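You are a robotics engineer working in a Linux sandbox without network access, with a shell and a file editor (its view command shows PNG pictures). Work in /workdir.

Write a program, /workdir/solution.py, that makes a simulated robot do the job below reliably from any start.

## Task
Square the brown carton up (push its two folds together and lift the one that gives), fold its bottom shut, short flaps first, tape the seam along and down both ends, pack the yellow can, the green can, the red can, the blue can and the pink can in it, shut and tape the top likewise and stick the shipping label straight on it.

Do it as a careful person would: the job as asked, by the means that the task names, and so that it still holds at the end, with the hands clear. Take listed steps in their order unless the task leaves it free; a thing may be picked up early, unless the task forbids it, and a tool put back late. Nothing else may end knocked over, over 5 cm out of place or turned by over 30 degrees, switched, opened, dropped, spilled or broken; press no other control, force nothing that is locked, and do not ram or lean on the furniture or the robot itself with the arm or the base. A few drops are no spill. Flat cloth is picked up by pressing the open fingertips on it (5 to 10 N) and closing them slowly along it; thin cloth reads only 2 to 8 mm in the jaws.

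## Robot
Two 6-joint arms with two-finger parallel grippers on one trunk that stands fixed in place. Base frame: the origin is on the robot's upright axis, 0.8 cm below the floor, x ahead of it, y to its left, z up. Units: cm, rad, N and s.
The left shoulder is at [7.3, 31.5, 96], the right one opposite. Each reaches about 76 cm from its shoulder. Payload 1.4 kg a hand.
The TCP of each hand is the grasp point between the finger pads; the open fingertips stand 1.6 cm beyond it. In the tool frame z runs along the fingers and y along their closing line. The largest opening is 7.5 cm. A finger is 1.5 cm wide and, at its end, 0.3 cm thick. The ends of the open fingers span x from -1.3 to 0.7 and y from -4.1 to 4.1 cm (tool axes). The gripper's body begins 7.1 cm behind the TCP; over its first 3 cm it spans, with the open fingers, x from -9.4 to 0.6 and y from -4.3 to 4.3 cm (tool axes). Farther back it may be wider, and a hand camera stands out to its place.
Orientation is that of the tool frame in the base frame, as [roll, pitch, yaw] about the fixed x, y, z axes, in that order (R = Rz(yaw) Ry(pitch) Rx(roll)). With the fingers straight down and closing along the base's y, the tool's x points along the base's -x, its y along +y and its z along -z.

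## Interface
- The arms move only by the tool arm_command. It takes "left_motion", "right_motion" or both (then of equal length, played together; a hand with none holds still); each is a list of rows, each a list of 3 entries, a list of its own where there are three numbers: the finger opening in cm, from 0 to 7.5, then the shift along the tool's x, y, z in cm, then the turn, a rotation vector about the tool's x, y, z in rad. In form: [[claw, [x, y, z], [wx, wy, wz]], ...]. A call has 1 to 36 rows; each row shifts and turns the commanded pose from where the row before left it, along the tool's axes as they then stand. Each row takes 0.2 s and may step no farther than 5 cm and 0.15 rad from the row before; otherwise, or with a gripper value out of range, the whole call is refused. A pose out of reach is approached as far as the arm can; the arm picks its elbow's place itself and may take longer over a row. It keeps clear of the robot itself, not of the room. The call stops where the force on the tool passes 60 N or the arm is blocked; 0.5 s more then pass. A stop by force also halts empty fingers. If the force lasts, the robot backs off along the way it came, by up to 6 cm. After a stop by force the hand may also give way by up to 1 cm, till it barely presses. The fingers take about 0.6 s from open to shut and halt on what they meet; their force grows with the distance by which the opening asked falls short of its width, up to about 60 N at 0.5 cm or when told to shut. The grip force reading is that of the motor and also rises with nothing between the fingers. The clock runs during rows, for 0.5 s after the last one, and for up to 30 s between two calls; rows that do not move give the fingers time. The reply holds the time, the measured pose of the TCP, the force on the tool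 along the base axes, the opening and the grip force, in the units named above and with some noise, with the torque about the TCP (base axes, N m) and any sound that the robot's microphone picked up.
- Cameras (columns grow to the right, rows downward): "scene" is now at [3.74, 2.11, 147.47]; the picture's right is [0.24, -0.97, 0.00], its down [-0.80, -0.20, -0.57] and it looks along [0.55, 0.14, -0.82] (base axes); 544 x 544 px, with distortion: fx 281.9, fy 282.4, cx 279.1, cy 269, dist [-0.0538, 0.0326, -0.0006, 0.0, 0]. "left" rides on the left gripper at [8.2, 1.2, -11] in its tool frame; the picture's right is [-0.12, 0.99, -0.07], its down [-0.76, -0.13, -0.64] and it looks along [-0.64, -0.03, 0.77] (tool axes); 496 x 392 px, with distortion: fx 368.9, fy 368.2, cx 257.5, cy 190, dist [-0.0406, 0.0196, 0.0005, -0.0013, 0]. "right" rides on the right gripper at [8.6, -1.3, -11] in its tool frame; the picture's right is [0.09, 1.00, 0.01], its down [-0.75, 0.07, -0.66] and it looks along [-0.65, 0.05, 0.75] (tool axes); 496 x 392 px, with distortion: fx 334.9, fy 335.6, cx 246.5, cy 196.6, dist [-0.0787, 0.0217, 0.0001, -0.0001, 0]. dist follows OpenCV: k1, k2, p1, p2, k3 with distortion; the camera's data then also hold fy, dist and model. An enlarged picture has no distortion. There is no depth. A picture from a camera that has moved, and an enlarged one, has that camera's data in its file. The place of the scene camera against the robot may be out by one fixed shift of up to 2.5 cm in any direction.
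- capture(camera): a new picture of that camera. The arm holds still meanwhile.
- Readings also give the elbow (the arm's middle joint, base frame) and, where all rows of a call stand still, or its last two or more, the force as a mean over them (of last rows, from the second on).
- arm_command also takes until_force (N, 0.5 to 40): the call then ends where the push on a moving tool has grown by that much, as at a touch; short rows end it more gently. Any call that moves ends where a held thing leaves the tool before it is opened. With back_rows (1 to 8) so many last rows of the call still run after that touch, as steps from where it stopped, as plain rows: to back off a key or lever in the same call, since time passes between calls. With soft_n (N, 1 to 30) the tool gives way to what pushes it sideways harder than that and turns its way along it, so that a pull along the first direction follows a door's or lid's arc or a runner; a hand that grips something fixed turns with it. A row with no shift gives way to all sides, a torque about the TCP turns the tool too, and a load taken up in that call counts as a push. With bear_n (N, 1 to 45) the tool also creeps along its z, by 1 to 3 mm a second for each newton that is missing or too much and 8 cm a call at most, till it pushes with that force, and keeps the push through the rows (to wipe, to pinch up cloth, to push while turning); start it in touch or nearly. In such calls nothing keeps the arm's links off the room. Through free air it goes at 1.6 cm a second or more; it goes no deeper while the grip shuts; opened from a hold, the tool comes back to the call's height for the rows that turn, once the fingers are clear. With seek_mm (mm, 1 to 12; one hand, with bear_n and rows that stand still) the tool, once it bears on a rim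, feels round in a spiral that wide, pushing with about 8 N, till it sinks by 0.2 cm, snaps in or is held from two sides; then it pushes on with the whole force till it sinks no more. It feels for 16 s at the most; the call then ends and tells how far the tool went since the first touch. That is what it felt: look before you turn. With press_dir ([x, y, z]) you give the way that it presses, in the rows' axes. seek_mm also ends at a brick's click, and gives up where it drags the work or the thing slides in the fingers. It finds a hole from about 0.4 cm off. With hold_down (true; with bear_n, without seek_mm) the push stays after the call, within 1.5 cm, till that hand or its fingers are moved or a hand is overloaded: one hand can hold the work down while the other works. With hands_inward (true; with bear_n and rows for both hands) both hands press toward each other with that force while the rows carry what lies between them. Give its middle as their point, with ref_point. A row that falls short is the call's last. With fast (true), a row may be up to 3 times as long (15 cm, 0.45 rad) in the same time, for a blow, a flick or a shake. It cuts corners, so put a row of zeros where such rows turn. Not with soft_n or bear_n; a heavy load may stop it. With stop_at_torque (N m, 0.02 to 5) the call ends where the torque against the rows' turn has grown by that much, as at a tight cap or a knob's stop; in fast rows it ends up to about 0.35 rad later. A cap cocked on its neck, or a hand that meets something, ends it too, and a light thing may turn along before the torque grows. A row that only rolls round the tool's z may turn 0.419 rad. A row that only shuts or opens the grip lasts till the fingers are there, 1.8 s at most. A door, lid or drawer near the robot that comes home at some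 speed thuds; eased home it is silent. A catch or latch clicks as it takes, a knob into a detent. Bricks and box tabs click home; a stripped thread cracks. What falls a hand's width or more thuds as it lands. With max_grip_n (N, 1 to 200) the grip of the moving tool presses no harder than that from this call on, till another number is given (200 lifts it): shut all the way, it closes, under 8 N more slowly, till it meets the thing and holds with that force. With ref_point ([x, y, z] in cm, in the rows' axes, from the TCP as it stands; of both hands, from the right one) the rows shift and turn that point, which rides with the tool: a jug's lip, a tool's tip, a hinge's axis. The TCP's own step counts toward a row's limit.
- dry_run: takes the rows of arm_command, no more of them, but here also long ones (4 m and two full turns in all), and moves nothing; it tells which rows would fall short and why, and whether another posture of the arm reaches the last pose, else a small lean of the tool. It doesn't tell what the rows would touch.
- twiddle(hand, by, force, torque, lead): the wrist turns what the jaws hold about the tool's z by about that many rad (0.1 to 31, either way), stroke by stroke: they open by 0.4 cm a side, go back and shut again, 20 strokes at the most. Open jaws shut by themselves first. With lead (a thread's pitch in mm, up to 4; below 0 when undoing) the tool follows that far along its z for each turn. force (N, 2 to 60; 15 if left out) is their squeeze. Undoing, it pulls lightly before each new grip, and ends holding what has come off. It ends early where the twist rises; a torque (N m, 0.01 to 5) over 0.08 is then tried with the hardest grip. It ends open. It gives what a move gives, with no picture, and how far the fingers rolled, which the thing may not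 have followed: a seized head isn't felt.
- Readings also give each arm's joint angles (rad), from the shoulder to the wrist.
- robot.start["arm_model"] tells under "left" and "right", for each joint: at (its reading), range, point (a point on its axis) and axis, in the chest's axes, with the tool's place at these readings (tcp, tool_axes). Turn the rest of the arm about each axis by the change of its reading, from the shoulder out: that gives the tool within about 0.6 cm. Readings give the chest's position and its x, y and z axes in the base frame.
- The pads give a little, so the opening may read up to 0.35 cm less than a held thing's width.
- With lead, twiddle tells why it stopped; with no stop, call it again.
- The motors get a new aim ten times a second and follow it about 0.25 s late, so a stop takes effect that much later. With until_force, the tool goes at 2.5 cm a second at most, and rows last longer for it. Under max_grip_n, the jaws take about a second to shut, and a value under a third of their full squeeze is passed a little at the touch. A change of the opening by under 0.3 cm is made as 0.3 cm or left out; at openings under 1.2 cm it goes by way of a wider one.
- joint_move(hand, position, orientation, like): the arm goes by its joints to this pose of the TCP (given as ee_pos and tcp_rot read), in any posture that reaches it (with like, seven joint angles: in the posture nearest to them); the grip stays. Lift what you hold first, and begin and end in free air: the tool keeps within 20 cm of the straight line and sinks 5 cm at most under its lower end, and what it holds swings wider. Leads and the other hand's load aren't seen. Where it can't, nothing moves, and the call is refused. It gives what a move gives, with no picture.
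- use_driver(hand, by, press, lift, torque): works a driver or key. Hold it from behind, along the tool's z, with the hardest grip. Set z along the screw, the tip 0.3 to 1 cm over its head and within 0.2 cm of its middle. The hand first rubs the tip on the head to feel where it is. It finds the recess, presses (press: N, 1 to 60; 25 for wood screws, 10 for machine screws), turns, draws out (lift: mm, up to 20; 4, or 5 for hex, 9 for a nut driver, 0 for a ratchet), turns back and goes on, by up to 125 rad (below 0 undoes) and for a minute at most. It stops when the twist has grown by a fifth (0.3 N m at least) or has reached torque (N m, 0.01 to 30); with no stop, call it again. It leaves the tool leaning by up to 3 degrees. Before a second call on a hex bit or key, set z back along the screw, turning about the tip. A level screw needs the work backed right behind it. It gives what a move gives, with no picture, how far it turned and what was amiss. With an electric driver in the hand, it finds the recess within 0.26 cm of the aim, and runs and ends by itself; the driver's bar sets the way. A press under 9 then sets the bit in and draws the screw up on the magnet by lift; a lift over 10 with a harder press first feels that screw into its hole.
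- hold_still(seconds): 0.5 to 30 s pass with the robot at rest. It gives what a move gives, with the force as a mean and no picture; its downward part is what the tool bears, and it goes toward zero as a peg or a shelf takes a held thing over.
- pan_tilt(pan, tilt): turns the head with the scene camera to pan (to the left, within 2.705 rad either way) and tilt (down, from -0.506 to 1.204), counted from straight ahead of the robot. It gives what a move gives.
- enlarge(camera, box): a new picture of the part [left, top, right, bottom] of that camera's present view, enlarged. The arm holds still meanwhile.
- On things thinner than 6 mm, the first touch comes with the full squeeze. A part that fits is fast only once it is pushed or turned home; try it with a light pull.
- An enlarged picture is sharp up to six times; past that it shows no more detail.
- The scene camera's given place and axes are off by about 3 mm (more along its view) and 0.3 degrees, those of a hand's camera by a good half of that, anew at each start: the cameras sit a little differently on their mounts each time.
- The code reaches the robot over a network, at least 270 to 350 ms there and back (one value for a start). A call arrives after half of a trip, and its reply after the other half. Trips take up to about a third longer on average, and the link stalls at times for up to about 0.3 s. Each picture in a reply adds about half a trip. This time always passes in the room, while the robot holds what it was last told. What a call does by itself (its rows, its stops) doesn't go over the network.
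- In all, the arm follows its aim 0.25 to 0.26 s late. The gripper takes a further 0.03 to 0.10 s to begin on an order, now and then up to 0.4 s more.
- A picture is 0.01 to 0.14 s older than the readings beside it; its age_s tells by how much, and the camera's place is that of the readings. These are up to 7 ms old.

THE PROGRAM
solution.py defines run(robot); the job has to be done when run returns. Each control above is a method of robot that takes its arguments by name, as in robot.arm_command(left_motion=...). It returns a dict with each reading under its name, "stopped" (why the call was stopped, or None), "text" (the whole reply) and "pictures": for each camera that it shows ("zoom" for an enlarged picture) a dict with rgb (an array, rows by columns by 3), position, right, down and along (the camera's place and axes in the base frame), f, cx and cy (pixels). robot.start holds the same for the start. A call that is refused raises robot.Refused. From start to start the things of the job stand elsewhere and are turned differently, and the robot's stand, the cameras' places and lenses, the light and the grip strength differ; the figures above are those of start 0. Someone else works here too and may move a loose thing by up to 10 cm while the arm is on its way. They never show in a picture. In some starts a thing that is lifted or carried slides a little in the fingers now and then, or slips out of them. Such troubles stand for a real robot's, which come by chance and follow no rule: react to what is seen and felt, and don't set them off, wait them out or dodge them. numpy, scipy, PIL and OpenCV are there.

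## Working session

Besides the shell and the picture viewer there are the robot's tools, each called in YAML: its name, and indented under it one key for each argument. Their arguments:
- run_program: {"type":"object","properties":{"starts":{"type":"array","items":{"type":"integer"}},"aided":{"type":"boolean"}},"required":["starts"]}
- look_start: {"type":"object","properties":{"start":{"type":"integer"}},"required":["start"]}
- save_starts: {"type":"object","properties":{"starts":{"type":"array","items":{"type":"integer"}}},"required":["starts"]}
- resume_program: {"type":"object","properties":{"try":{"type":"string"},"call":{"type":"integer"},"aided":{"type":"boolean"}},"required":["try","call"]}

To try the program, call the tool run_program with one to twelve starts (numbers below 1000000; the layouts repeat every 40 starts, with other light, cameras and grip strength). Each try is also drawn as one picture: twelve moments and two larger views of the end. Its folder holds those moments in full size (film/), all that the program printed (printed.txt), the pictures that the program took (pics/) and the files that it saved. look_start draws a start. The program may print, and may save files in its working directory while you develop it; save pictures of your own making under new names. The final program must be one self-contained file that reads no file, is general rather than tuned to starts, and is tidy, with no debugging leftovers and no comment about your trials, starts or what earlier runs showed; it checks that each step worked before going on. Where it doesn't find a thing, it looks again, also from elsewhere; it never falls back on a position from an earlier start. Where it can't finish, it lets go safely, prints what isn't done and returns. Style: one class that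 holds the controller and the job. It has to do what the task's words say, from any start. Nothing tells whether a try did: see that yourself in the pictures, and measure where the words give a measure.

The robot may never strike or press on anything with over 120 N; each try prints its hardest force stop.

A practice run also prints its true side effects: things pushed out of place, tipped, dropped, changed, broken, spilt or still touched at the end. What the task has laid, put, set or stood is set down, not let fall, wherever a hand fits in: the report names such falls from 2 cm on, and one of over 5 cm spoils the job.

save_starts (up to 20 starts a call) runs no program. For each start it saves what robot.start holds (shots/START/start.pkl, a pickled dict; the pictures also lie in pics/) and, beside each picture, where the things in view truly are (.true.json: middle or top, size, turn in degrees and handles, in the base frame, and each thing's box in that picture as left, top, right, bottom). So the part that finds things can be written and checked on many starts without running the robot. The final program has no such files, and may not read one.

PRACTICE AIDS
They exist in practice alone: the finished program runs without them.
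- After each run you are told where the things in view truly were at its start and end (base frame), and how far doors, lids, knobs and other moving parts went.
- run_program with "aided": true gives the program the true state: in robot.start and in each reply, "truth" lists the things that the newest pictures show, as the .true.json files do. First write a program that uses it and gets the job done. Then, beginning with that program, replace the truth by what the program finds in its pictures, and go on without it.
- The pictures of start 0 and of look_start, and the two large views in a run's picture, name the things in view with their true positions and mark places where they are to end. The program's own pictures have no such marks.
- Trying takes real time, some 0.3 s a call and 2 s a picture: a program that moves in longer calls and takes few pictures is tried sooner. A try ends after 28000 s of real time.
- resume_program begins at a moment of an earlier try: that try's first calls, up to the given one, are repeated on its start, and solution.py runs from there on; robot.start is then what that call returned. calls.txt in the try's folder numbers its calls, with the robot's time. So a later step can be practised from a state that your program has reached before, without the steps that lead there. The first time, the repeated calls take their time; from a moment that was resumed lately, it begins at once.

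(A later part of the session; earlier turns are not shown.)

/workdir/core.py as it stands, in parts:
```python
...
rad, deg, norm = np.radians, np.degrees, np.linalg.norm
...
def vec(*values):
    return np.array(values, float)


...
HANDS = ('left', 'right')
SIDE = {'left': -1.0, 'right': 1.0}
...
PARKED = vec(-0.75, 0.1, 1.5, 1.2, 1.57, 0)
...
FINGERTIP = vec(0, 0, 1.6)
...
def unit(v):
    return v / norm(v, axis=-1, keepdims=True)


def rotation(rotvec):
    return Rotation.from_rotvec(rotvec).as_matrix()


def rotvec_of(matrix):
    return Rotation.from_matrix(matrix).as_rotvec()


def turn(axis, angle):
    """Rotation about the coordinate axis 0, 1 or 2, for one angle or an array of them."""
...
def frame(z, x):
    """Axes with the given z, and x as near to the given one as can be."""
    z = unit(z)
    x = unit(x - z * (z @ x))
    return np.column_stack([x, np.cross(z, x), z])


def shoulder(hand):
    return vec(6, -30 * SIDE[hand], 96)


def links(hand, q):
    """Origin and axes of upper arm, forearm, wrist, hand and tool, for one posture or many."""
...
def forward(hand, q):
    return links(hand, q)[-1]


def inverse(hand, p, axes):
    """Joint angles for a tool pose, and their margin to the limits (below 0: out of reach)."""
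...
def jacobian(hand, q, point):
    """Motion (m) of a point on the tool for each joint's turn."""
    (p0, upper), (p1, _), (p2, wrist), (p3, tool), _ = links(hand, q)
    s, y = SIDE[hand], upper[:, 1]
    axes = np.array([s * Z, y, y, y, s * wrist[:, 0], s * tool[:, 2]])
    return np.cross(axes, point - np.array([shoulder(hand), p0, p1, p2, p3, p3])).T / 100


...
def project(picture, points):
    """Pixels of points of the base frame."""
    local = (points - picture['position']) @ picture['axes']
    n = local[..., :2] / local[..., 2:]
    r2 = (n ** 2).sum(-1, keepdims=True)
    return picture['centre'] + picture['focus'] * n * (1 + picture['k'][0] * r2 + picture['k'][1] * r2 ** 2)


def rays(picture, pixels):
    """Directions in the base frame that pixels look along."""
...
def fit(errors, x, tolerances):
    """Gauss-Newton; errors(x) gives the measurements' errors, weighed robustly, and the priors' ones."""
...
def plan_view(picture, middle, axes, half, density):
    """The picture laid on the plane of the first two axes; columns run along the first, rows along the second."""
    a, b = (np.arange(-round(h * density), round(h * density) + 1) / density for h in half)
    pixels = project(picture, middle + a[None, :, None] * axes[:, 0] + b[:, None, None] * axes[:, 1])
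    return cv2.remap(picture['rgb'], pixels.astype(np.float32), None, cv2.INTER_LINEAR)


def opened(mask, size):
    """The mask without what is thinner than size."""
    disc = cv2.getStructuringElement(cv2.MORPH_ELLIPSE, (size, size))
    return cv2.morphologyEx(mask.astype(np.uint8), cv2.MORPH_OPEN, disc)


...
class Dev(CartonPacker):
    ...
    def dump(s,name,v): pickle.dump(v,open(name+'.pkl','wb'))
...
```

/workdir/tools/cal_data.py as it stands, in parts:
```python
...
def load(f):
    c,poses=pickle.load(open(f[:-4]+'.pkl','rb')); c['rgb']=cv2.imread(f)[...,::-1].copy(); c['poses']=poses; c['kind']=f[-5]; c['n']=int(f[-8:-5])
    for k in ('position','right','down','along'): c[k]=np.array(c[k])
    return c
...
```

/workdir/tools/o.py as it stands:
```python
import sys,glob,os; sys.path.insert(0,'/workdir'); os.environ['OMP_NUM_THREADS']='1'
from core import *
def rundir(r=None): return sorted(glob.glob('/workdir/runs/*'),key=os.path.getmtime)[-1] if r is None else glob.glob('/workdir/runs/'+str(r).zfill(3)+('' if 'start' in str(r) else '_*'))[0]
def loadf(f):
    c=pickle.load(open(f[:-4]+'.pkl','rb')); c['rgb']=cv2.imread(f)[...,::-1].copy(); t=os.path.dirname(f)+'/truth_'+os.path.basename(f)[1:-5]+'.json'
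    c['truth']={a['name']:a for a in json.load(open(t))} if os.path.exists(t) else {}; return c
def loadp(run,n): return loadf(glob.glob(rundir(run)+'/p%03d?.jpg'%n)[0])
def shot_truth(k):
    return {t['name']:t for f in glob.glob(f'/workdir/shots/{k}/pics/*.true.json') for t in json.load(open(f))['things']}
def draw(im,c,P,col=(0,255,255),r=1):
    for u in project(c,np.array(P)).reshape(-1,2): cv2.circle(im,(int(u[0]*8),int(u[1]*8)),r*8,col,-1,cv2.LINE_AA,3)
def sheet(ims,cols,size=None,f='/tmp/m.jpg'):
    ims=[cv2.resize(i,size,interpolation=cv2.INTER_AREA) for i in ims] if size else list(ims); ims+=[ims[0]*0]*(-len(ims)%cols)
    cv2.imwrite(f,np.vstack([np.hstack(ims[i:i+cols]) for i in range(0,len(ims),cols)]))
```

run_program:
  starts: [18,3,10,17]
  aided: true

```text
start 18: the program ran to its end; ended at 140 s after 83 calls; force stops 0; side effects: none; picture: runs/065_start18/film.png
truly, at the start (base frame, cm): brown carton middle [42.5, 0.7, 73.6], turned -96.0 degrees; yellow can middle [58.5, 15.8, 77.7], turned 12.0 degrees; brown carton inside top [37.6, 1.2, 81.3], turned -96.0 degrees; green can middle [29.7, 30.5, 77.7], turned 168.0 degrees; red can middle [50.8, 28.5, 77.7], turned -164.0 degrees; blue can middle [43.2, 36.8, 77.7], turned 90.0 degrees; pink can middle [58.2, 24.2, 77.7], turned -165.0 degrees; shipping label middle [49.8, -45.8, 80.9], turned -96.0 degrees; red tape gun middle [33.6, -42.0, 76.3], turned -100.0 degrees; label feeder middle [52.3, -46.0, 77.2], turned -96.0 degrees; brown carton right bottom flap middle [31.7, -16.3, 73.9], turned to -0.0 degrees (shut 90.0, open 0.0); brown carton right wall middle [40.7, -17.2, 73.9], turned to 2.0 degrees (shut 90.0, open 0.0); brown carton back bottom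 flap middle [31.6, -13.2, 74.5], turned to 0.0 degrees (shut 90.0, open 0.0); brown carton back wall middle [41.0, -14.2, 74.5], turned to 178.0 degrees (shut 90.0, open 0.0); brown carton right top flap middle [49.6, -18.1, 73.9], turned to -0.0 degrees (shut 90.0, open 0.0); brown carton back top flap middle [50.3, -15.2, 74.5], turned to 0.0 degrees (shut 90.0, open 0.0)
truly, at the end (base frame, cm): yellow can middle [58.5, 15.8, 77.7], turned 12.0 degrees; brown carton inside top [37.6, 1.2, 81.3], turned -96.0 degrees; green can middle [29.7, 30.5, 77.7], turned 168.0 degrees; red can middle [50.8, 28.5, 77.7], turned -164.0 degrees; blue can middle [43.2, 36.8, 77.7], turned 90.0 degrees; pink can middle [58.2, 24.2, 77.7], turned -165.0 degrees; shipping label middle [49.8, -45.8, 80.9], turned -96.0 degrees; red tape gun middle [33.6, -42.0, 76.3], turned -100.0 degrees; label feeder middle [52.3, -46.0, 77.2], turned -96.0 degrees
truly, parts that move: brown carton right bottom flap turns from 90 (shut) to 0 (open) degrees: -0 at the start, -0 to -0 on the way, -0 at the end; brown carton right wall turns from 90 (shut) to 0 (open) degrees: 2 at the start, 2 to 2 on the way, 2 at the end; brown carton back bottom flap turns from 90 (shut) to 0 (open) degrees: 0 at the start, 0 to 0 on the way, 0 at the end; brown carton back wall turns from 90 (shut) to 0 (open) degrees: 178 at the start, 178 to 178 on the way, 178 at the end; brown carton right top flap turns from 90 (shut) to 0 (open) degrees: -0 at the start, -0 to -0 on the way, -0 at the end; brown carton back top flap turns from 90 (shut) to 0 (open) degrees: 0 at the start, 0 to 0 on the way, 0 at the end; brown carton left top flap turns from 90 (shut) to 0 (open) degrees: 0 at the start, 0 to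 0 on the way, 0 at the end; brown carton front top flap turns from 90 (shut) to 0 (open) degrees: 0 at the start, 0 to 0 on the way, 0 at the end

start 3: the program ran to its end; ended at 144 s after 84 calls; force stops 0; side effects: none; picture: runs/065_start3/film.png
truly, at the start (base frame, cm): brown carton middle [39.9, 15.5, 74.3], turned -94.0 degrees; yellow can middle [30.1, 47.1, 78.6], turned 27.0 degrees; brown carton inside top [34.9, 15.8, 82.0], turned -94.0 degrees; green can middle [57.2, 35.0, 78.6], turned -155.0 degrees; red can middle [44.7, 58.0, 78.6], turned 126.0 degrees; blue can middle [54.5, 47.5, 78.6], turned -72.0 degrees; pink can middle [40.9, 37.7, 78.6], turned -18.0 degrees; shipping label middle [64.4, -17.0, 81.6], turned -91.0 degrees; red tape gun middle [46.1, -28.9, 77.0], turned -121.0 degrees; brown carton right wall middle [38.7, -2.5, 74.6], turned to 2.0 degrees (shut 90.0, open 0.0); brown carton right top flap middle [47.7, -3.1, 74.6], turned to -0.0 degrees (shut 90.0, open 0.0); label feeder middle [67.0, -17.0, 77.9], turned -91.0 degrees; brown carton back wall middle [38.9, 0.5, 75.2], turned to 178.0 degrees (shut 90.0, open 0.0); brown carton back top flap middle [48.3, -0.1, 75.2], turned to 0.0 degrees (shut 90.0, open 0.0); brown carton back bottom flap middle [29.6, 1.1, 75.2], turned to 0.0 degrees (shut 90.0, open 0.0)
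truly, at the end (base frame, cm): yellow can middle [30.1, 47.1, 78.6], turned 27.0 degrees; brown carton inside top [34.9, 15.8, 82.0], turned -94.0 degrees; green can middle [57.2, 35.0, 78.6], turned -155.0 degrees; red can middle [44.7, 58.0, 78.6], turned 126.0 degrees; blue can middle [54.5, 47.5, 78.6], turned -72.0 degrees; pink can middle [40.9, 37.7, 78.6], turned -18.0 degrees; shipping label middle [64.4, -17.0, 81.6], turned -91.0 degrees; red tape gun middle [46.1, -28.9, 77.0], turned -121.0 degrees; brown carton left bottom flap middle [31.1, 19.1, 74.9], turned to 0.0 degrees (shut 90.0, open 0.0)
truly, parts that move: brown carton right wall turns from 90 (shut) to 0 (open) degrees: 2 at the start, 2 to 2 on the way, 2 at the end; brown carton right top flap turns from 90 (shut) to 0 (open) degrees: -0 at the start, -0 to -0 on the way, -0 at the end; brown carton back wall turns from 90 (shut) to 0 (open) degrees: 178 at the start, 178 to 178 on the way, 178 at the end; brown carton back top flap turns from 90 (shut) to 0 (open) degrees: 0 at the start, 0 to 0 on the way, 0 at the end; brown carton back bottom flap turns from 90 (shut) to 0 (open) degrees: 0 at the start, 0 to 0 on the way, 0 at the end; brown carton left bottom flap turns from 90 (shut) to 0 (open) degrees: 0 at the start, 0 to 0 on the way, 0 at the end; brown carton left top flap turns from 90 (shut) to 0 (open) degrees: 0 at the start, 0 to 0 on the way, 0 at the end; brown carton front top flap turns from 90 (shut) to 0 (open) degrees: 0 at the start, 0 to 0 on the way, 0 at the end

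start 10: the program ran to its end; ended at 145 s after 83 calls; force stops 0; side effects: none; picture: runs/065_start10/film.png
truly, at the start (base frame, cm): brown carton middle [35.3, 6.3, 74.7], turned -106.0 degrees; yellow can middle [48.3, 29.4, 78.7], turned -94.0 degrees; brown carton inside top [30.5, 7.7, 82.4], turned -106.0 degrees; green can middle [35.8, 22.8, 78.7], turned -119.0 degrees; red can middle [61.5, 20.9, 78.7], turned 72.0 degrees; blue can middle [52.0, 38.3, 78.7], turned 172.0 degrees; pink can middle [39.4, 46.6, 78.7], turned 101.0 degrees; brown carton back bottom flap middle [22.0, -5.5, 75.6], turned to 0.0 degrees (shut 90.0, open 0.0); brown carton back wall middle [31.0, -8.1, 75.6], turned to 178.0 degrees (shut 90.0, open 0.0); brown carton front bottom flap middle [26.3, 8.9, 74.7], turned to 0.0 degrees (shut 90.0, open 0.0); brown carton left bottom flap middle [27.5, 11.7, 75.4], turned to 0.0 degrees (shut 90.0, open 0.0); brown carton left wall middle [36.1, 9.1, 75.4], turned to 2.0 degrees (shut 90.0, open 0.0); brown carton back top flap middle [40.0, -10.8, 75.6], turned to 0.0 degrees (shut 90.0, open 0.0); brown carton front top flap middle [44.3, 3.6, 74.7], turned to 0.0 degrees (shut 90.0, open 0.0); brown carton left top flap middle [44.7, 6.6, 75.4], turned to 0.0 degrees (shut 90.0, open 0.0); red tape gun middle [28.9, -35.2, 77.4], turned -87.0 degrees
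truly, at the end (base frame, cm): yellow can middle [48.3, 29.4, 78.7], turned -94.0 degrees; brown carton inside top [30.5, 7.7, 82.4], turned -106.0 degrees; green can middle [35.8, 22.8, 78.7], turned -119.0 degrees; red can middle [61.5, 20.9, 78.7], turned 72.0 degrees; blue can middle [52.0, 38.3, 78.7], turned 172.0 degrees; pink can middle [39.4, 46.6, 78.7], turned 101.0 degrees; shipping label middle [45.6, -38.4, 82.0], turned -56.0 degrees; red tape gun middle [28.9, -35.2, 77.4], turned -87.0 degrees; label feeder middle [47.8, -37.0, 78.3], turned -56.0 degrees
truly, parts that move: brown carton back bottom flap turns from 90 (shut) to 0 (open) degrees: 0 at the start, 0 to 0 on the way, 0 at the end; brown carton back wall turns from 90 (shut) to 0 (open) degrees: 178 at the start, 178 to 178 on the way, 178 at the end; brown carton front bottom flap turns from 90 (shut) to 0 (open) degrees: 0 at the start, 0 to 0 on the way, 0 at the end; brown carton left bottom flap turns from 90 (shut) to 0 (open) degrees: 0 at the start, 0 to 0 on the way, 0 at the end; brown carton left wall turns from 90 (shut) to 0 (open) degrees: 2 at the start, 2 to 2 on the way, 2 at the end; brown carton back top flap turns from 90 (shut) to 0 (open) degrees: 0 at the start, 0 to 0 on the way, 0 at the end; brown carton front top flap turns from 90 (shut) to 0 (open) degrees: 0 at the start, 0 to 0 on the way, 0 at the end; brown carton left top flap turns from 90 (shut) to 0 (open) degrees: 0 at the start, 0 to 0 on the way, 0 at the end

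start 17: the program ran to its end; ended at 147 s after 83 calls; force stops 0; side effects: none; picture: runs/065_start17/film.png
truly, at the start (base frame, cm): brown carton middle [41.4, 14.9, 73.7], turned -66.0 degrees; yellow can middle [30.0, 31.1, 78.3], turned 98.0 degrees; brown carton inside top [36.8, 13.0, 81.4], turned -66.0 degrees; green can middle [62.9, 29.4, 78.3], turned 171.0 degrees; red can middle [47.0, 51.2, 78.3], turned 102.0 degrees; blue can middle [37.6, 34.3, 78.3], turned -157.0 degrees; pink can middle [64.2, 17.7, 78.3], turned -7.0 degrees; shipping label middle [65.8, -20.0, 81.1], turned -125.0 degrees; red tape gun middle [42.2, -34.0, 76.5], turned -89.0 degrees; brown carton left bottom flap middle [31.9, 14.1, 74.4], turned to 0.0 degrees (shut 90.0, open 0.0); brown carton left wall middle [40.2, 17.7, 74.4], turned to 2.0 degrees (shut 90.0, open 0.0); brown carton front bottom flap middle [32.8, 11.2, 73.7], turned to 0.0 degrees (shut 90.0, open 0.0); brown carton left top flap middle [48.4, 21.3, 74.4], turned to 0.0 degrees (shut 90.0, open 0.0); brown carton front top flap middle [50.0, 18.7, 73.7], turned to 0.0 degrees (shut 90.0, open 0.0); brown carton back bottom flap middle [38.8, -2.5, 74.6], turned to 0.0 degrees (shut 90.0, open 0.0); brown carton back wall middle [47.4, 1.2, 74.6], turned to 178.0 degrees (shut 90.0, open 0.0)
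truly, at the end (base frame, cm): yellow can middle [30.0, 31.1, 78.3], turned 98.0 degrees; brown carton inside top [36.8, 13.0, 81.4], turned -66.0 degrees; green can middle [62.9, 29.4, 78.3], turned 171.0 degrees; red can middle [47.0, 51.2, 78.3], turned 102.0 degrees; blue can middle [37.6, 34.3, 78.3], turned -157.0 degrees; pink can middle [64.2, 17.7, 78.3], turned -7.0 degrees; shipping label middle [65.8, -20.0, 81.1], turned -125.0 degrees; red tape gun middle [42.2, -34.0, 76.5], turned -89.0 degrees
truly, parts that move: brown carton left bottom flap turns from 90 (shut) to 0 (open) degrees: 0 at the start, 0 to 0 on the way, 0 at the end; brown carton left wall turns from 90 (shut) to 0 (open) degrees: 2 at the start, 2 to 2 on the way, 2 at the end; brown carton front bottom flap turns from 90 (shut) to 0 (open) degrees: 0 at the start, 0 to 0 on the way, 0 at the end; brown carton left top flap turns from 90 (shut) to 0 (open) degrees: 0 at the start, 0 to 0 on the way, 0 at the end; brown carton front top flap turns from 90 (shut) to 0 (open) degrees: 0 at the start, 0 to 0 on the way, 0 at the end; brown carton back bottom flap turns from 90 (shut) to 0 (open) degrees: 0 at the start, 0 to 0 on the way, 0 at the end; brown carton back wall turns from 90 (shut) to 0 (open) degrees: 178 at the start, 178 to 178 on the way, 178 at the end; brown carton right bottom flap turns from 90 (shut) to 0 (open) degrees: -0 at the start, -0 to -0 on the way, -0 at the end
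```

```bash
cd /workdir; cat > tools/cal3.py <<'E'
import sys; sys.path[:0]=['tools']
from o import *
def solve(views,tips,sheet,middle,sag,tipsd,srot):
    obs=sorted(views+tips,key=lambda o:o[0]); n=len(obs); B=dict(q=np.tile(rad([1.2,1.2,1.2,3,3,3]),2),s=np.r_[[1.2]*3,[rad(srot)]*3],pl=vec(8,.5,.5),e=np.full(6*n,rad(0.1)),sag=np.full(3,rad(sag)),m=np.tile([.2]*3+[rad(.2)]*3,2),t=np.full(3,tipsd)); sig=np.concatenate(list(B.values()))
    F=frame(middle-sheet['position'],Z); dist=norm(middle-sheet['position']); base=[]
    for i,(h,q,*_) in enumerate(obs):
        prev=obs[i-1][1] if i and obs[i-1][0]==h else PARKED; L=links(h,q); com=(L[3][0]+L[4][0])/2
        g=-jacobian(h,q,com)[2]; base.append((-np.clip((q-prev)*30,-1,1)*rad([.17,.04,0,0,.15,.05]),np.r_[0,g[1]/0.3+0.8*np.sin(q[1]),g[2]/0.3,g[3]/0.15,g[4]/0.15,0]))
    un=lambda x:dict(zip(B,np.split(x*sig,np.cumsum([len(b) for b in B.values()]))))
    def errors(x,full=False):
        v=un(x); eye=sheet['position']+v['s'][:3]; Rs=rotation(v['s'][3:]); nrm=F@vec(*v['pl'][1:],1); out=[]; te=[]; sg=v['sag']+rad([.22,.05,.3])
        for i,(h,q,*o) in enumerate(obs):
            k=int(h=='right'); m=v['m'][6*k:][:6]
            p,R=forward(h,q+v['q'][6*k:][:6]+(not full)*v['e'][6*i:][:6]+base[i][0]+np.r_[0,sg,sg[2],0]*base[i][1]); ds=o[-1]@Rs.T
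            if len(o)==1: te.append(np.cross(p+R@(vec(0,0,1.5)+v['t'])-eye,ds)); out.append(te[-1]/0.08); continue
            P=eye+ds*((dist+v['pl'][0])/(ds@nrm))[:,None]; out.append((unit(P-p-R@(o[0]+m[:3]))-o[1]@(R@rotation(m[3:])).T).ravel()*500)
        return norm(te,axis=1) if full else (np.concatenate(out),x)
    x=fit(errors,np.zeros(len(sig)),[100,30,10,3,1.5,1.5])
    return un(x),errors(x,True),x@x
def check(st,s):
    out=[]
    for f in sorted(glob.glob(f'runs/065_start{st}/p*z.jpg'))[-8:]:
        c=loadf(f); c['position']=c['position']+s[:3]; c['axes']=rotation(s[3:])@c['axes']
        for k,t in c['truth'].items():
            if k not in('shipping label','brown carton'): continue
            A=turn(2,rad(t['yaw'])); P=vec(*t['centre'])+(k[0]=='b')*(A@vec(7.5,0,0.6))
            if norm(project(c,P)-272)>60: continue
            im=plan_view(c,P,A,(22,17) if k[0]=='b' else (5.2,7.5),10).astype(float)
            if k[0]=='b':
                m=(im[...,0]-im[...,2])/(im[...,0]+im[...,2]+5)>0.13; a=np.flatnonzero(m[130:210].mean(0)>0.8); b=np.flatnonzero(m[:,230:380].mean(1)>0.5); out.append(vec(a[0]+a[-1]-440,b[0]+b[-1]-340)/20)
            else:
                m=im.mean(2)>0.6*im.mean(2).max(); a=np.flatnonzero(m[30:90].mean(0)>0.7); b=np.flatnonzero(m[:,25:80].mean(1)>0.8); out.append(vec((a[0]+a[-1])/2-52,b[-1]-75-57)/10)
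    return out
for st in (18,3,10,17):
    a=pickle.load(open(f'runs/065_start{st}/views.pkl','rb'))
    for o in ((0.3,0.3,0.3),(0,0,0.2)):
        v,e,p=solve(*a,*o); print(st,'S',v['s'][:3].round(1),deg(v['s'][3:]).round(1),'p %.0f'%p,'sag',deg(v['sag']),'tip',v['t'],'err',np.sort(e)[[10,-3,-2,-1]],'truth',*check(st,v['s']))
E
python3 tools/cal3.py
```

```text
18 S [-0.  -0.3  1.3] [-0.1  0.9 -0.4] p 42 sag [-0.11  0.05 -0.01] tip [0.03 0.02 0.12] err [0.36 3.03 5.15 6.86] truth [-0.3  1.8]
18 S [-0.2 -0.4  1.4] [-0.1  0.8 -0.3] p 56 sag [ 0.  0. -0.] tip [0. 0. 0.] err [0.36 3.02 5.08 6.9 ] truth [-0.3 -1.4]
3 S [ 2.2 -0.9  0.7] [0.1 0.9 0.1] p 71 sag [-0.    0.27 -0.28] tip [-0.31 -0.09  0.25] err [0.62 2.88 4.53 4.77] truth [ 0.1 -0.7]
3 S [ 1.7 -0.8  0.8] [-0.2  0.7  0.3] p 84 sag [-0.  0.  0.] tip [-0.  0. -0.] err [0.35 3.23 4.74 5.02] truth [ 0.1 -0.4]
10 S [0.  0.4 1.4] [0.  0.6 0.7] p 50 sag [-0.06 -0.12  0.06] tip [-0.13  0.06  0.12] err [0.21 2.62 3.54 5.1 ] truth [ 0.35 -0.2 ]
10 S [-0.2  0.4  1.4] [0.  0.5 0.6] p 64 sag [ 0. -0.  0.] tip [ 0.  0. -0.] err [0.3 2.6 3.6 5.2] truth [ 0.4 -0.3]
17 S [0.6 0.  1.3] [-0.3  1.1  0.4] p 56 sag [0.07 0.02 0.14] tip [ 0.07 -0.03  0.24] err [0.29 2.17 2.79 5.15] truth [0.2 1.8]
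17 S [0.3 0.1 1.4] [-0.4  0.8  0.3] p 78 sag [ 0. -0. -0.] tip [ 0. -0.  0.] err [0.26 2.16 2.86 4.98] truth [ 0.25 -0.4 ]
```

```bash
cd /workdir; sed -i '/^for st in (18,3,10,17):/,$d' tools/cal3.py; cat > /tmp/d.py <<'E'
import sys; sys.path[:0]=['tools']
from cal3 import *
ims=[]
for st in (18,3):
    a=pickle.load(open(f'runs/065_start{st}/views.pkl','rb')); v,e,p=solve(*a,0.3,0.3,0.3)
    for f,(h,q,d) in zip(sorted(glob.glob(f'runs/065_start{st}/p*z.jpg'))[1:],a[1]):
        c=loadf(f); im=cv2.convertScaleAbs(c['rgb'][...,::-1],alpha=1.3); draw(im,c,c['position']+50*d,(0,0,255),8)
        c['position']=c['position']+v['s'][:3]; c['axes']=rotation(v['s'][3:])@c['axes']; p,R=forward(h,q+v['q'][6*(h=='right'):][:6]); draw(im,c,[p,p+R@FINGERTIP],(0,255,0),6); ims.append(im)
sheet(ims,10,(140,140))
E
python3 /tmp/d.py
```

```text
(no output)
```

View /tmp/m.jpg

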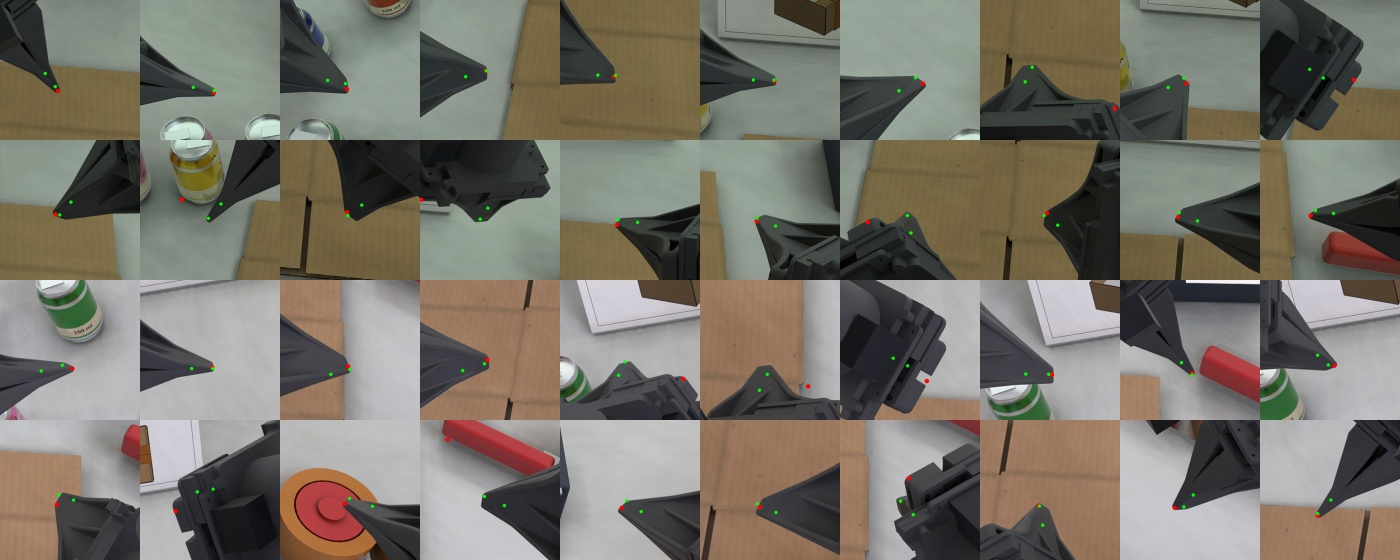

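```bash
cd /workdir; cat > /tmp/d.py <<'E'
import sys; sys.path[:0]=['tools']
from o import *
for st in (18,3,10,17):
    C=[loadf(f) for f in sorted(glob.glob(f'runs/065_start{st}/p*z.jpg'))[-7:]]; T={}
    for c in C: T|=c['truth']
    v=pickle.load(open(f'/tmp/v{st}_0.pkl','rb'))[12:18]; obs=[]
    for c in C:
        d=dict(c,position=c['position']+v[:3],axes=rotation(v[3:])@c['axes'])
        for k,t in T.items():
            if not('can' in k or k=='shipping label') or norm(project(c,vec(*t['centre']))-272)>30: continue
            P=vec(*t['centre'])+t['size'][2]/2*Z; A=turn(2,rad(t['yaw'])); g=plan_view(d,P,A,(8,8),25).mean(2); gx,gy=[cv2.Sobel(g,6,*a) for a in((1,0),(0,1))]; m=np.sqrt(np.hypot(gx,gy)).astype(np.float32); best=(0,)
            for r in (np.arange(0.38,0.46,0.005) if 'can' in k else [0]):
                K=np.zeros((301,301),np.float32)
                cv2.circle(K,(150,150),int(r*t['size'][0]*25),1,2) if r else cv2.rectangle(K,(55,8),(245,292),1,2)
                sc=cv2.matchTemplate(m,K/K.sum(),cv2.TM_CCORR); _,a,_,u=cv2.minMaxLoc(sc); best=max(best,(a,u,r))
            obs.append((P,rays(c,project(d,P+A@np.r_[(vec(*best[1])-50)/25,0]))))
    for sd in (0.3,3):
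        sig=np.r_[[3]*3,[rad(sd)]*3]
        f=lambda x:(np.concatenate([np.cross(P-c['position']-(x*sig)[:3],rotation((x*sig)[3:])@r)/0.07 for P,r in obs]),x)
        x=fit(f,np.zeros(6),[99,9,3,2,2]); print(st,(x*sig)[:3],deg(x*sig)[3:],norm(f(x)[0].reshape(-1,3),axis=1)*0.07)
        if sd<1: pickle.dump(x*sig,open(f'/tmp/s{st}.pkl','wb'))
E
python3 /tmp/d.py
```

```text
18 [-0.32 -0.88  1.07] [ 0.09 -0.1  -0.22] [0.03 0.02 0.04 0.05 0.   0.02]
18 [-0.65 -0.5   0.77] [-0.08 -0.41 -0.36] [0.01 0.02 0.04 0.03 0.02 0.01]
3 [ 0.4  -0.93  0.77] [ 0.22 -0.13  0.27] [0.04 0.05 0.05 0.03 0.05 0.01]
3 [ 0.43 -1.29  0.68] [ 0.41 -0.16  0.39] [0.03 0.03 0.02 0.04 0.03 0.01]
10 [0.01 0.25 1.29] [ 0.22 -0.13 -0.07] [0.07 0.05 0.02 0.03 0.04 0.03]
10 [-0.13  0.15  1.19] [ 0.28 -0.25 -0.05] [0.07 0.04 0.02 0.02 0.04 0.02]
17 [-0.81  0.52  1.  ] [-0.38 -0.02 -0.1 ] [0.05 0.09 0.09 0.01 0.09 2.18]
17 [-1.08  0.61  0.79] [-0.3  -0.17 -0.32] [0.08 0.14 0.11 0.02 0.16 1.98]
```

```bash
cd /workdir; cat > tools/cal4.py <<'E'
import sys; sys.path[:0]=['tools']
from o import *
def tipray(c,h):
    p,axes=forward(h,c['q'][h]); root,end=project(c,np.array([p,p+axes@FINGERTIP])); b=cv2.GaussianBlur(c['rgb'].max(2),(0,0),1.5)
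    if abs(unit(p-c['position'])@axes[:,2])>0.7: return None
    j,i=np.meshgrid(np.arange(544),np.arange(544)); dark=(b<np.percentile(b,(3,80))@(0.6,0.4))&(np.hypot(j-272,i-272)<200); _,parts,sz,_=cv2.connectedComponentsWithStats(opened(dark,9))
    px=np.argwhere(parts==1+sz[1:,4].argmax())[:,::-1]; al=px@unit(end-root); k=px[al>al.max()-35]
    return rays(c,k.mean(0)) if k.std(0).max()<22 else None
def data(st):
    a=pickle.load(open(f'runs/064_start{st}/views.pkl','rb')); b=pickle.load(open(f'runs/065_start{st}/views.pkl','rb')); obs=[]
    tips=[(h,q,tipray(loadf(f),h)) for f,(h,q,d) in zip(sorted(glob.glob(f'runs/065_start{st}/p*z.jpg'))[1:],b[1])]
    for L in (a[0],sorted(b[0]+tips,key=lambda o:o[0])):
        for i,(h,q,*o) in enumerate(L):
            prev=L[i-1][1] if i and L[i-1][0]==h else PARKED; l=links(h,q); g=-jacobian(h,q,l[3][0]+l[3][1]@vec(1,0,6))[2]
            if o[0] is not None: obs.append((h,q,-np.clip((q-prev)*30,-1,1),np.r_[0,g[1]/0.3+0.8*np.sin(q[1]),g[2]/0.3,g[3:]/0.13],o))
    return obs,b[2],b[3]
def solve(obs,sheet,middle,s0=None,**sd):
    n=len(obs); G=lambda k:sd.get(k,1e-6)
    B=dict(q=np.tile(rad([1.2,1.2,1.2,3,3,3]),2),s=np.r_[[1.2]*3,[rad(.2)]*3]*(1 if s0 is None else 0.02),pl=vec(8,.5,.5),e=np.full(6*n,rad(0.1)),sag=np.full(4,rad(G('sag'))),m=np.tile([.2]*3+[rad(.2)]*3,2),t=np.full(3,G('t')),bs=np.full(6,G('bs')),br=np.full(6,rad(G('br'))),ts=np.full(6,G('ts')),tr=np.full(6,rad(G('tr'))),f=np.full(2,G('f')))
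    sig=np.concatenate(list(B.values())); F=frame(middle-sheet['position'],Z); dist=norm(middle-sheet['position']); s0=np.zeros(6) if s0 is None else s0; A=vec(-.645,0,.764)
    un=lambda x:dict(zip(B,np.split(x*sig,np.cumsum([len(b) for b in B.values()]))))
    H=np.array([o[0]=='right' for o in obs]).astype(int); Q=np.array([o[1]+o[2]*rad([.17,.04,0,0,.15,.05]) for o in obs]); Gv=np.array([o[3] for o in obs])
    def errors(x,full=False):
        v=un(x); s=v['s']+s0; eye=sheet['position']+s[:3]; Rs=rotation(s[3:]); nrm=F@vec(*v['pl'][1:],1); out=[]; te=[]; sg=v['sag']+rad([.22,.05,.3,.3])
        q=Q+v['q'].reshape(2,6)[H]+(not full)*v['e'].reshape(-1,6)+np.r_[0,sg,0]*Gv
        for k,h in enumerate(HANDS):
            P,RR=forward(h,q); Rb=rotation(v['br'][3*k:][:3]); P=(P-shoulder(h))@Rb.T+shoulder(h)+v['bs'][3*k:][:3]+RR@v['ts'][3*k:][:3]; RR=Rb@RR@rotation(v['tr'][3*k:][:3]); m=v['m'][6*k:][:6]; Rm=rotation(m[3:])
            for i in np.flatnonzero(H==k):
                o=obs[i][4]; p,R=P[i],RR[i]; ds=o[-1]@Rs.T
                if len(o)==1: u=p+R@(vec(0,0,1.2)+v['t'])-eye; te.append(u-ds*(u@ds)); out.append(te[-1]/0.08); continue
                out.append((unit(eye+ds*((dist+v['pl'][0])/(ds@nrm))[:,None]-p-R@(o[0]+m[:3]))-unit(o[1]+v['f'][k]*np.outer(o[1]@A,A))@(R@Rm).T).ravel()*500)
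        return norm(te,axis=1) if full else (np.concatenate(out),x)
    x=fit(errors,np.zeros(len(sig)),[100,20,4,1.5,1.5])
    return un(x),errors(x,True),x@x+np.log1p((errors(x)[0]/1.5)**2).sum()*2.25
if __name__=='__main__':
  for st in (18,3,10,17):
    a=data(st); s0=pickle.load(open(f'/tmp/s{st}.pkl','rb'))
    for sd in ({},dict(sag=.5),dict(bs=1),dict(br=1),dict(ts=1,tr=3),dict(bs=1,br=1,ts=1,tr=3)):
        v,e,p=solve(*a,s0,**sd); print(st,'cost %.0f'%p,'tip %.2f'%np.median(e),*[f'{k} {(deg(v[k]) if k in "sag br tr" else v[k]).round(1)}' for k in sd])
E
python3 tools/cal4.py
```

```text
18 cost 1725 tip 0.37
18 cost 1652 tip 0.41 sag [-0.2 -0.   0.3 -1.1]
18 cost 1478 tip 0.20 bs [ 0.4 -0.9  0.7  0.7  0.   0.5]
18 cost 1505 tip 0.39 br [ 0.1 -1.2 -0.4  0.  -1.2  0.1]
18 cost 1671 tip 0.21 ts [ 0.1 -0.1  0.6  0.   0.3  0.1] tr [-0.1  0.   2.7 -0.2 -0.1  1.2]
18 cost 1380 tip 0.08 bs [ 0.6 -0.4 -0.2  0.8 -0.  -0.5] br [-0.  -1.  -0.2  0.  -1.1  0.1] ts [ 0.2  0.1  0.1 -0.   0.2 -0.1] tr [-0.1 -0.1  2.6 -0.2 -0.2  1.6]
3 cost 1591 tip 0.56
3 cost 1547 tip 0.50 sag [ 0.2 -0.2  0.  -0.8]
3 cost 1392 tip 0.38 bs [-0.7 -0.3  0.8 -1.   0.9  1.8]
3 cost 1367 tip 0.45 br [ 0.5 -0.6 -0.4  0.  -1.7  0.3]
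3 cost 1546 tip 0.44 ts [ 0.4  0.2  0.1  0.5 -0.1  0.1] tr [ 0.3  0.  -0.1  0.3 -0.2 -2.4]
3 cost 1279 tip 0.15 bs [-0.5 -0.2  0.1 -0.8  0.6  0.3] br [-0.1 -0.6 -0.3  0.2 -1.4  0.1] ts [ 0.   0.1  0.2 -0.1 -0.1  0.1] tr [ 0.2 -0.   0.1  0.2 -0.2 -2.5]
10 cost 1511 tip 0.42
10 cost 1479 tip 0.33 sag [-0.1 -0.2  0.3 -0.7]
10 cost 1270 tip 0.32 bs [ 1.3 -0.   0.2  0.1  0.3  1. ]
10 cost 1334 tip 0.39 br [-0.4 -0.6  0.2  0.1 -1.2  0.2]
10 cost 1463 tip 0.16 ts [-0.7 -0.2  0.3  0.1 -0.1  0.2] tr [-0.2 -0.2  0.6 -0.1  0.  -0.9]
10 cost 1202 tip 0.16 bs [ 1.4  0.  -0.1  0.4  0.1  0.2] br [ 0.2 -0.4  0.1  0.1 -0.9  0.3] ts [-0.   0.1  0.1  0.1 -0.2  0.1] tr [-0.2 -0.1  0.2 -0.1 -0.1 -0.6]
17 cost 1632 tip 0.34
17 cost 1609 tip 0.34 sag [ 0.1 -0.1  0.2 -0.6]
17 cost 1426 tip 0.23 bs [-0.4  0.1  1.3 -1.2  1.1  1.1]
17 cost 1426 tip 0.23 br [ 0.2 -1.2 -0.  -0.2 -1.3  0.1]
17 cost 1593 tip 0.16 ts [ 0.1  0.  -0.1  0.3 -0.2  0.3] tr [ 0.3  0.2  0.7  0.2 -0.2 -3.4]
17 cost 1328 tip 0.12 bs [-0.2  0.2  0.3 -1.   1.   0.3] br [-0.  -1.1 -0.1 -0.  -0.9 -0.3] ts [ 0.  -0.1  0.2 -0.1 -0.2 -0.1] tr [ 0.  -0.   0.6  0.1 -0.1 -3.3]
```

```bash
cd /workdir; cat > /tmp/d.py <<'E'
import sys; sys.path[:0]=['tools']
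from cal4 import *
rng=np.random.default_rng(0); W=[]
while len(W)<200:
    h=HANDS[len(W)%2]; R=frame(vec(0,0.5*SIDE[h],-1)+0.5*rng.normal(size=3),rng.normal(size=3)); p=rng.uniform((28,-8,75),(52,22,98))*vec(1,-SIDE[h],1); q,m=inverse(h,p,R)
    if m>0.1: W.append((h,q))
def tips(v,s0,eye):
    out=[];ro=[]; s=v['s']+s0
    for h,q in W:
        k=int(h=='right'); l=links(h,q); g=-jacobian(h,q,l[3][0]+l[3][1]@vec(1,0,6))[2]
        P,R=forward(h,q+v['q'][6*k:][:6]+np.r_[0,v['sag']+rad([.22,.05,.3,.3]),0]*np.r_[0,g[1]/0.3+0.8*np.sin(q[1]),g[2]/0.3,g[3:]/0.13]); Rb=rotation(v['br'][3*k:][:3])
        out.append(((P+R@FINGERTIP-shoulder(h))@Rb.T+shoulder(h)+v['bs'][3*k:][:3]-eye-s[:3])@rotation(s[3:])); ro.append(Rb@R)
    return np.array(out),np.array(ro)
for st in (18,3,10,17):
    obs,sh,mid=data(st); s0=pickle.load(open(f'/tmp/s{st}.pkl','rb')); v,e,p=solve(obs,sh,mid,s0,bs=1,br=1,sag=.3,t=.3); A,RA=tips(v,s0,sh['position']); print(st,'sag',deg(v['sag']),'t',v['t'],len(e),np.median(e))
    for name,o in (('065',obs[18:]),('views only',obs[:18])):
        v,e,p=solve(o+obs[-1:]*(name!='065'),sh,mid,None,bs=.7,br=.8); B,RB=tips(v,0,sh['position']); d=B-A; print('  ',name,'L',d[::2].mean(0),d[::2].std(0),'R',d[1::2].mean(0),d[1::2].std(0),'rot',deg(norm(rotvec_of(RA@RB.transpose(0,2,1)),axis=1)).max().round(1))
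E
python3 /tmp/d.py
```

```text
18 sag [-0.05  0.15  0.04  0.12] t [0.04 0.05 0.05] 11 0.12524921045634146
   065 L [-0.08 -0.01  0.02] [0.02 0.03 0.04] R [-0.06  0.03  0.01] [0.02 0.02 0.01] rot 0.5
   views only L [-0.1   0.12  0.06] [0.03 0.05 0.06] R [-0.    0.14  0.08] [0.05 0.03 0.04] rot 0.6
3 sag [0.09 0.05 0.09 0.08] t [-0.03  0.06  0.11] 12 0.13578899849613962
   065 L [-0.01 -0.09 -0.04] [0.03 0.03 0.03] R [ 0.09  0.08 -0.07] [0.02 0.02 0.04] rot 0.6
   views only L [-0.24  0.01  0.07] [0.02 0.02 0.04] R [-0.06 -0.02  0.07] [0.01 0.02 0.03] rot 0.5
10 sag [-0.    0.03  0.15  0.14] t [0.04 0.01 0.13] 13 0.15485096405587495
   065 L [-0.09 -0.09  0.06] [0.02 0.02 0.03] R [-0.01  0.07  0.  ] [0.02 0.02 0.02] rot 0.5
   views only L [-0.19  0.17  0.02] [0.04 0.03 0.02] R [-0.08  0.11 -0.07] [0.04 0.02 0.03] rot 0.6
17 sag [ 0.09 -0.02  0.05  0.2 ] t [-0.06 -0.01  0.08] 13 0.10264143519244052
   065 L [ 0.1  -0.09 -0.1 ] [0.03 0.04 0.03] R [ 0.2   0.07 -0.26] [0.02 0.05 0.04] rot 0.8
   views only L [-0.28  0.17  0.44] [0.08 0.04 0.06] R [-0.36  0.27  0.44] [0.06 0.06 0.05] rot 0.6
```

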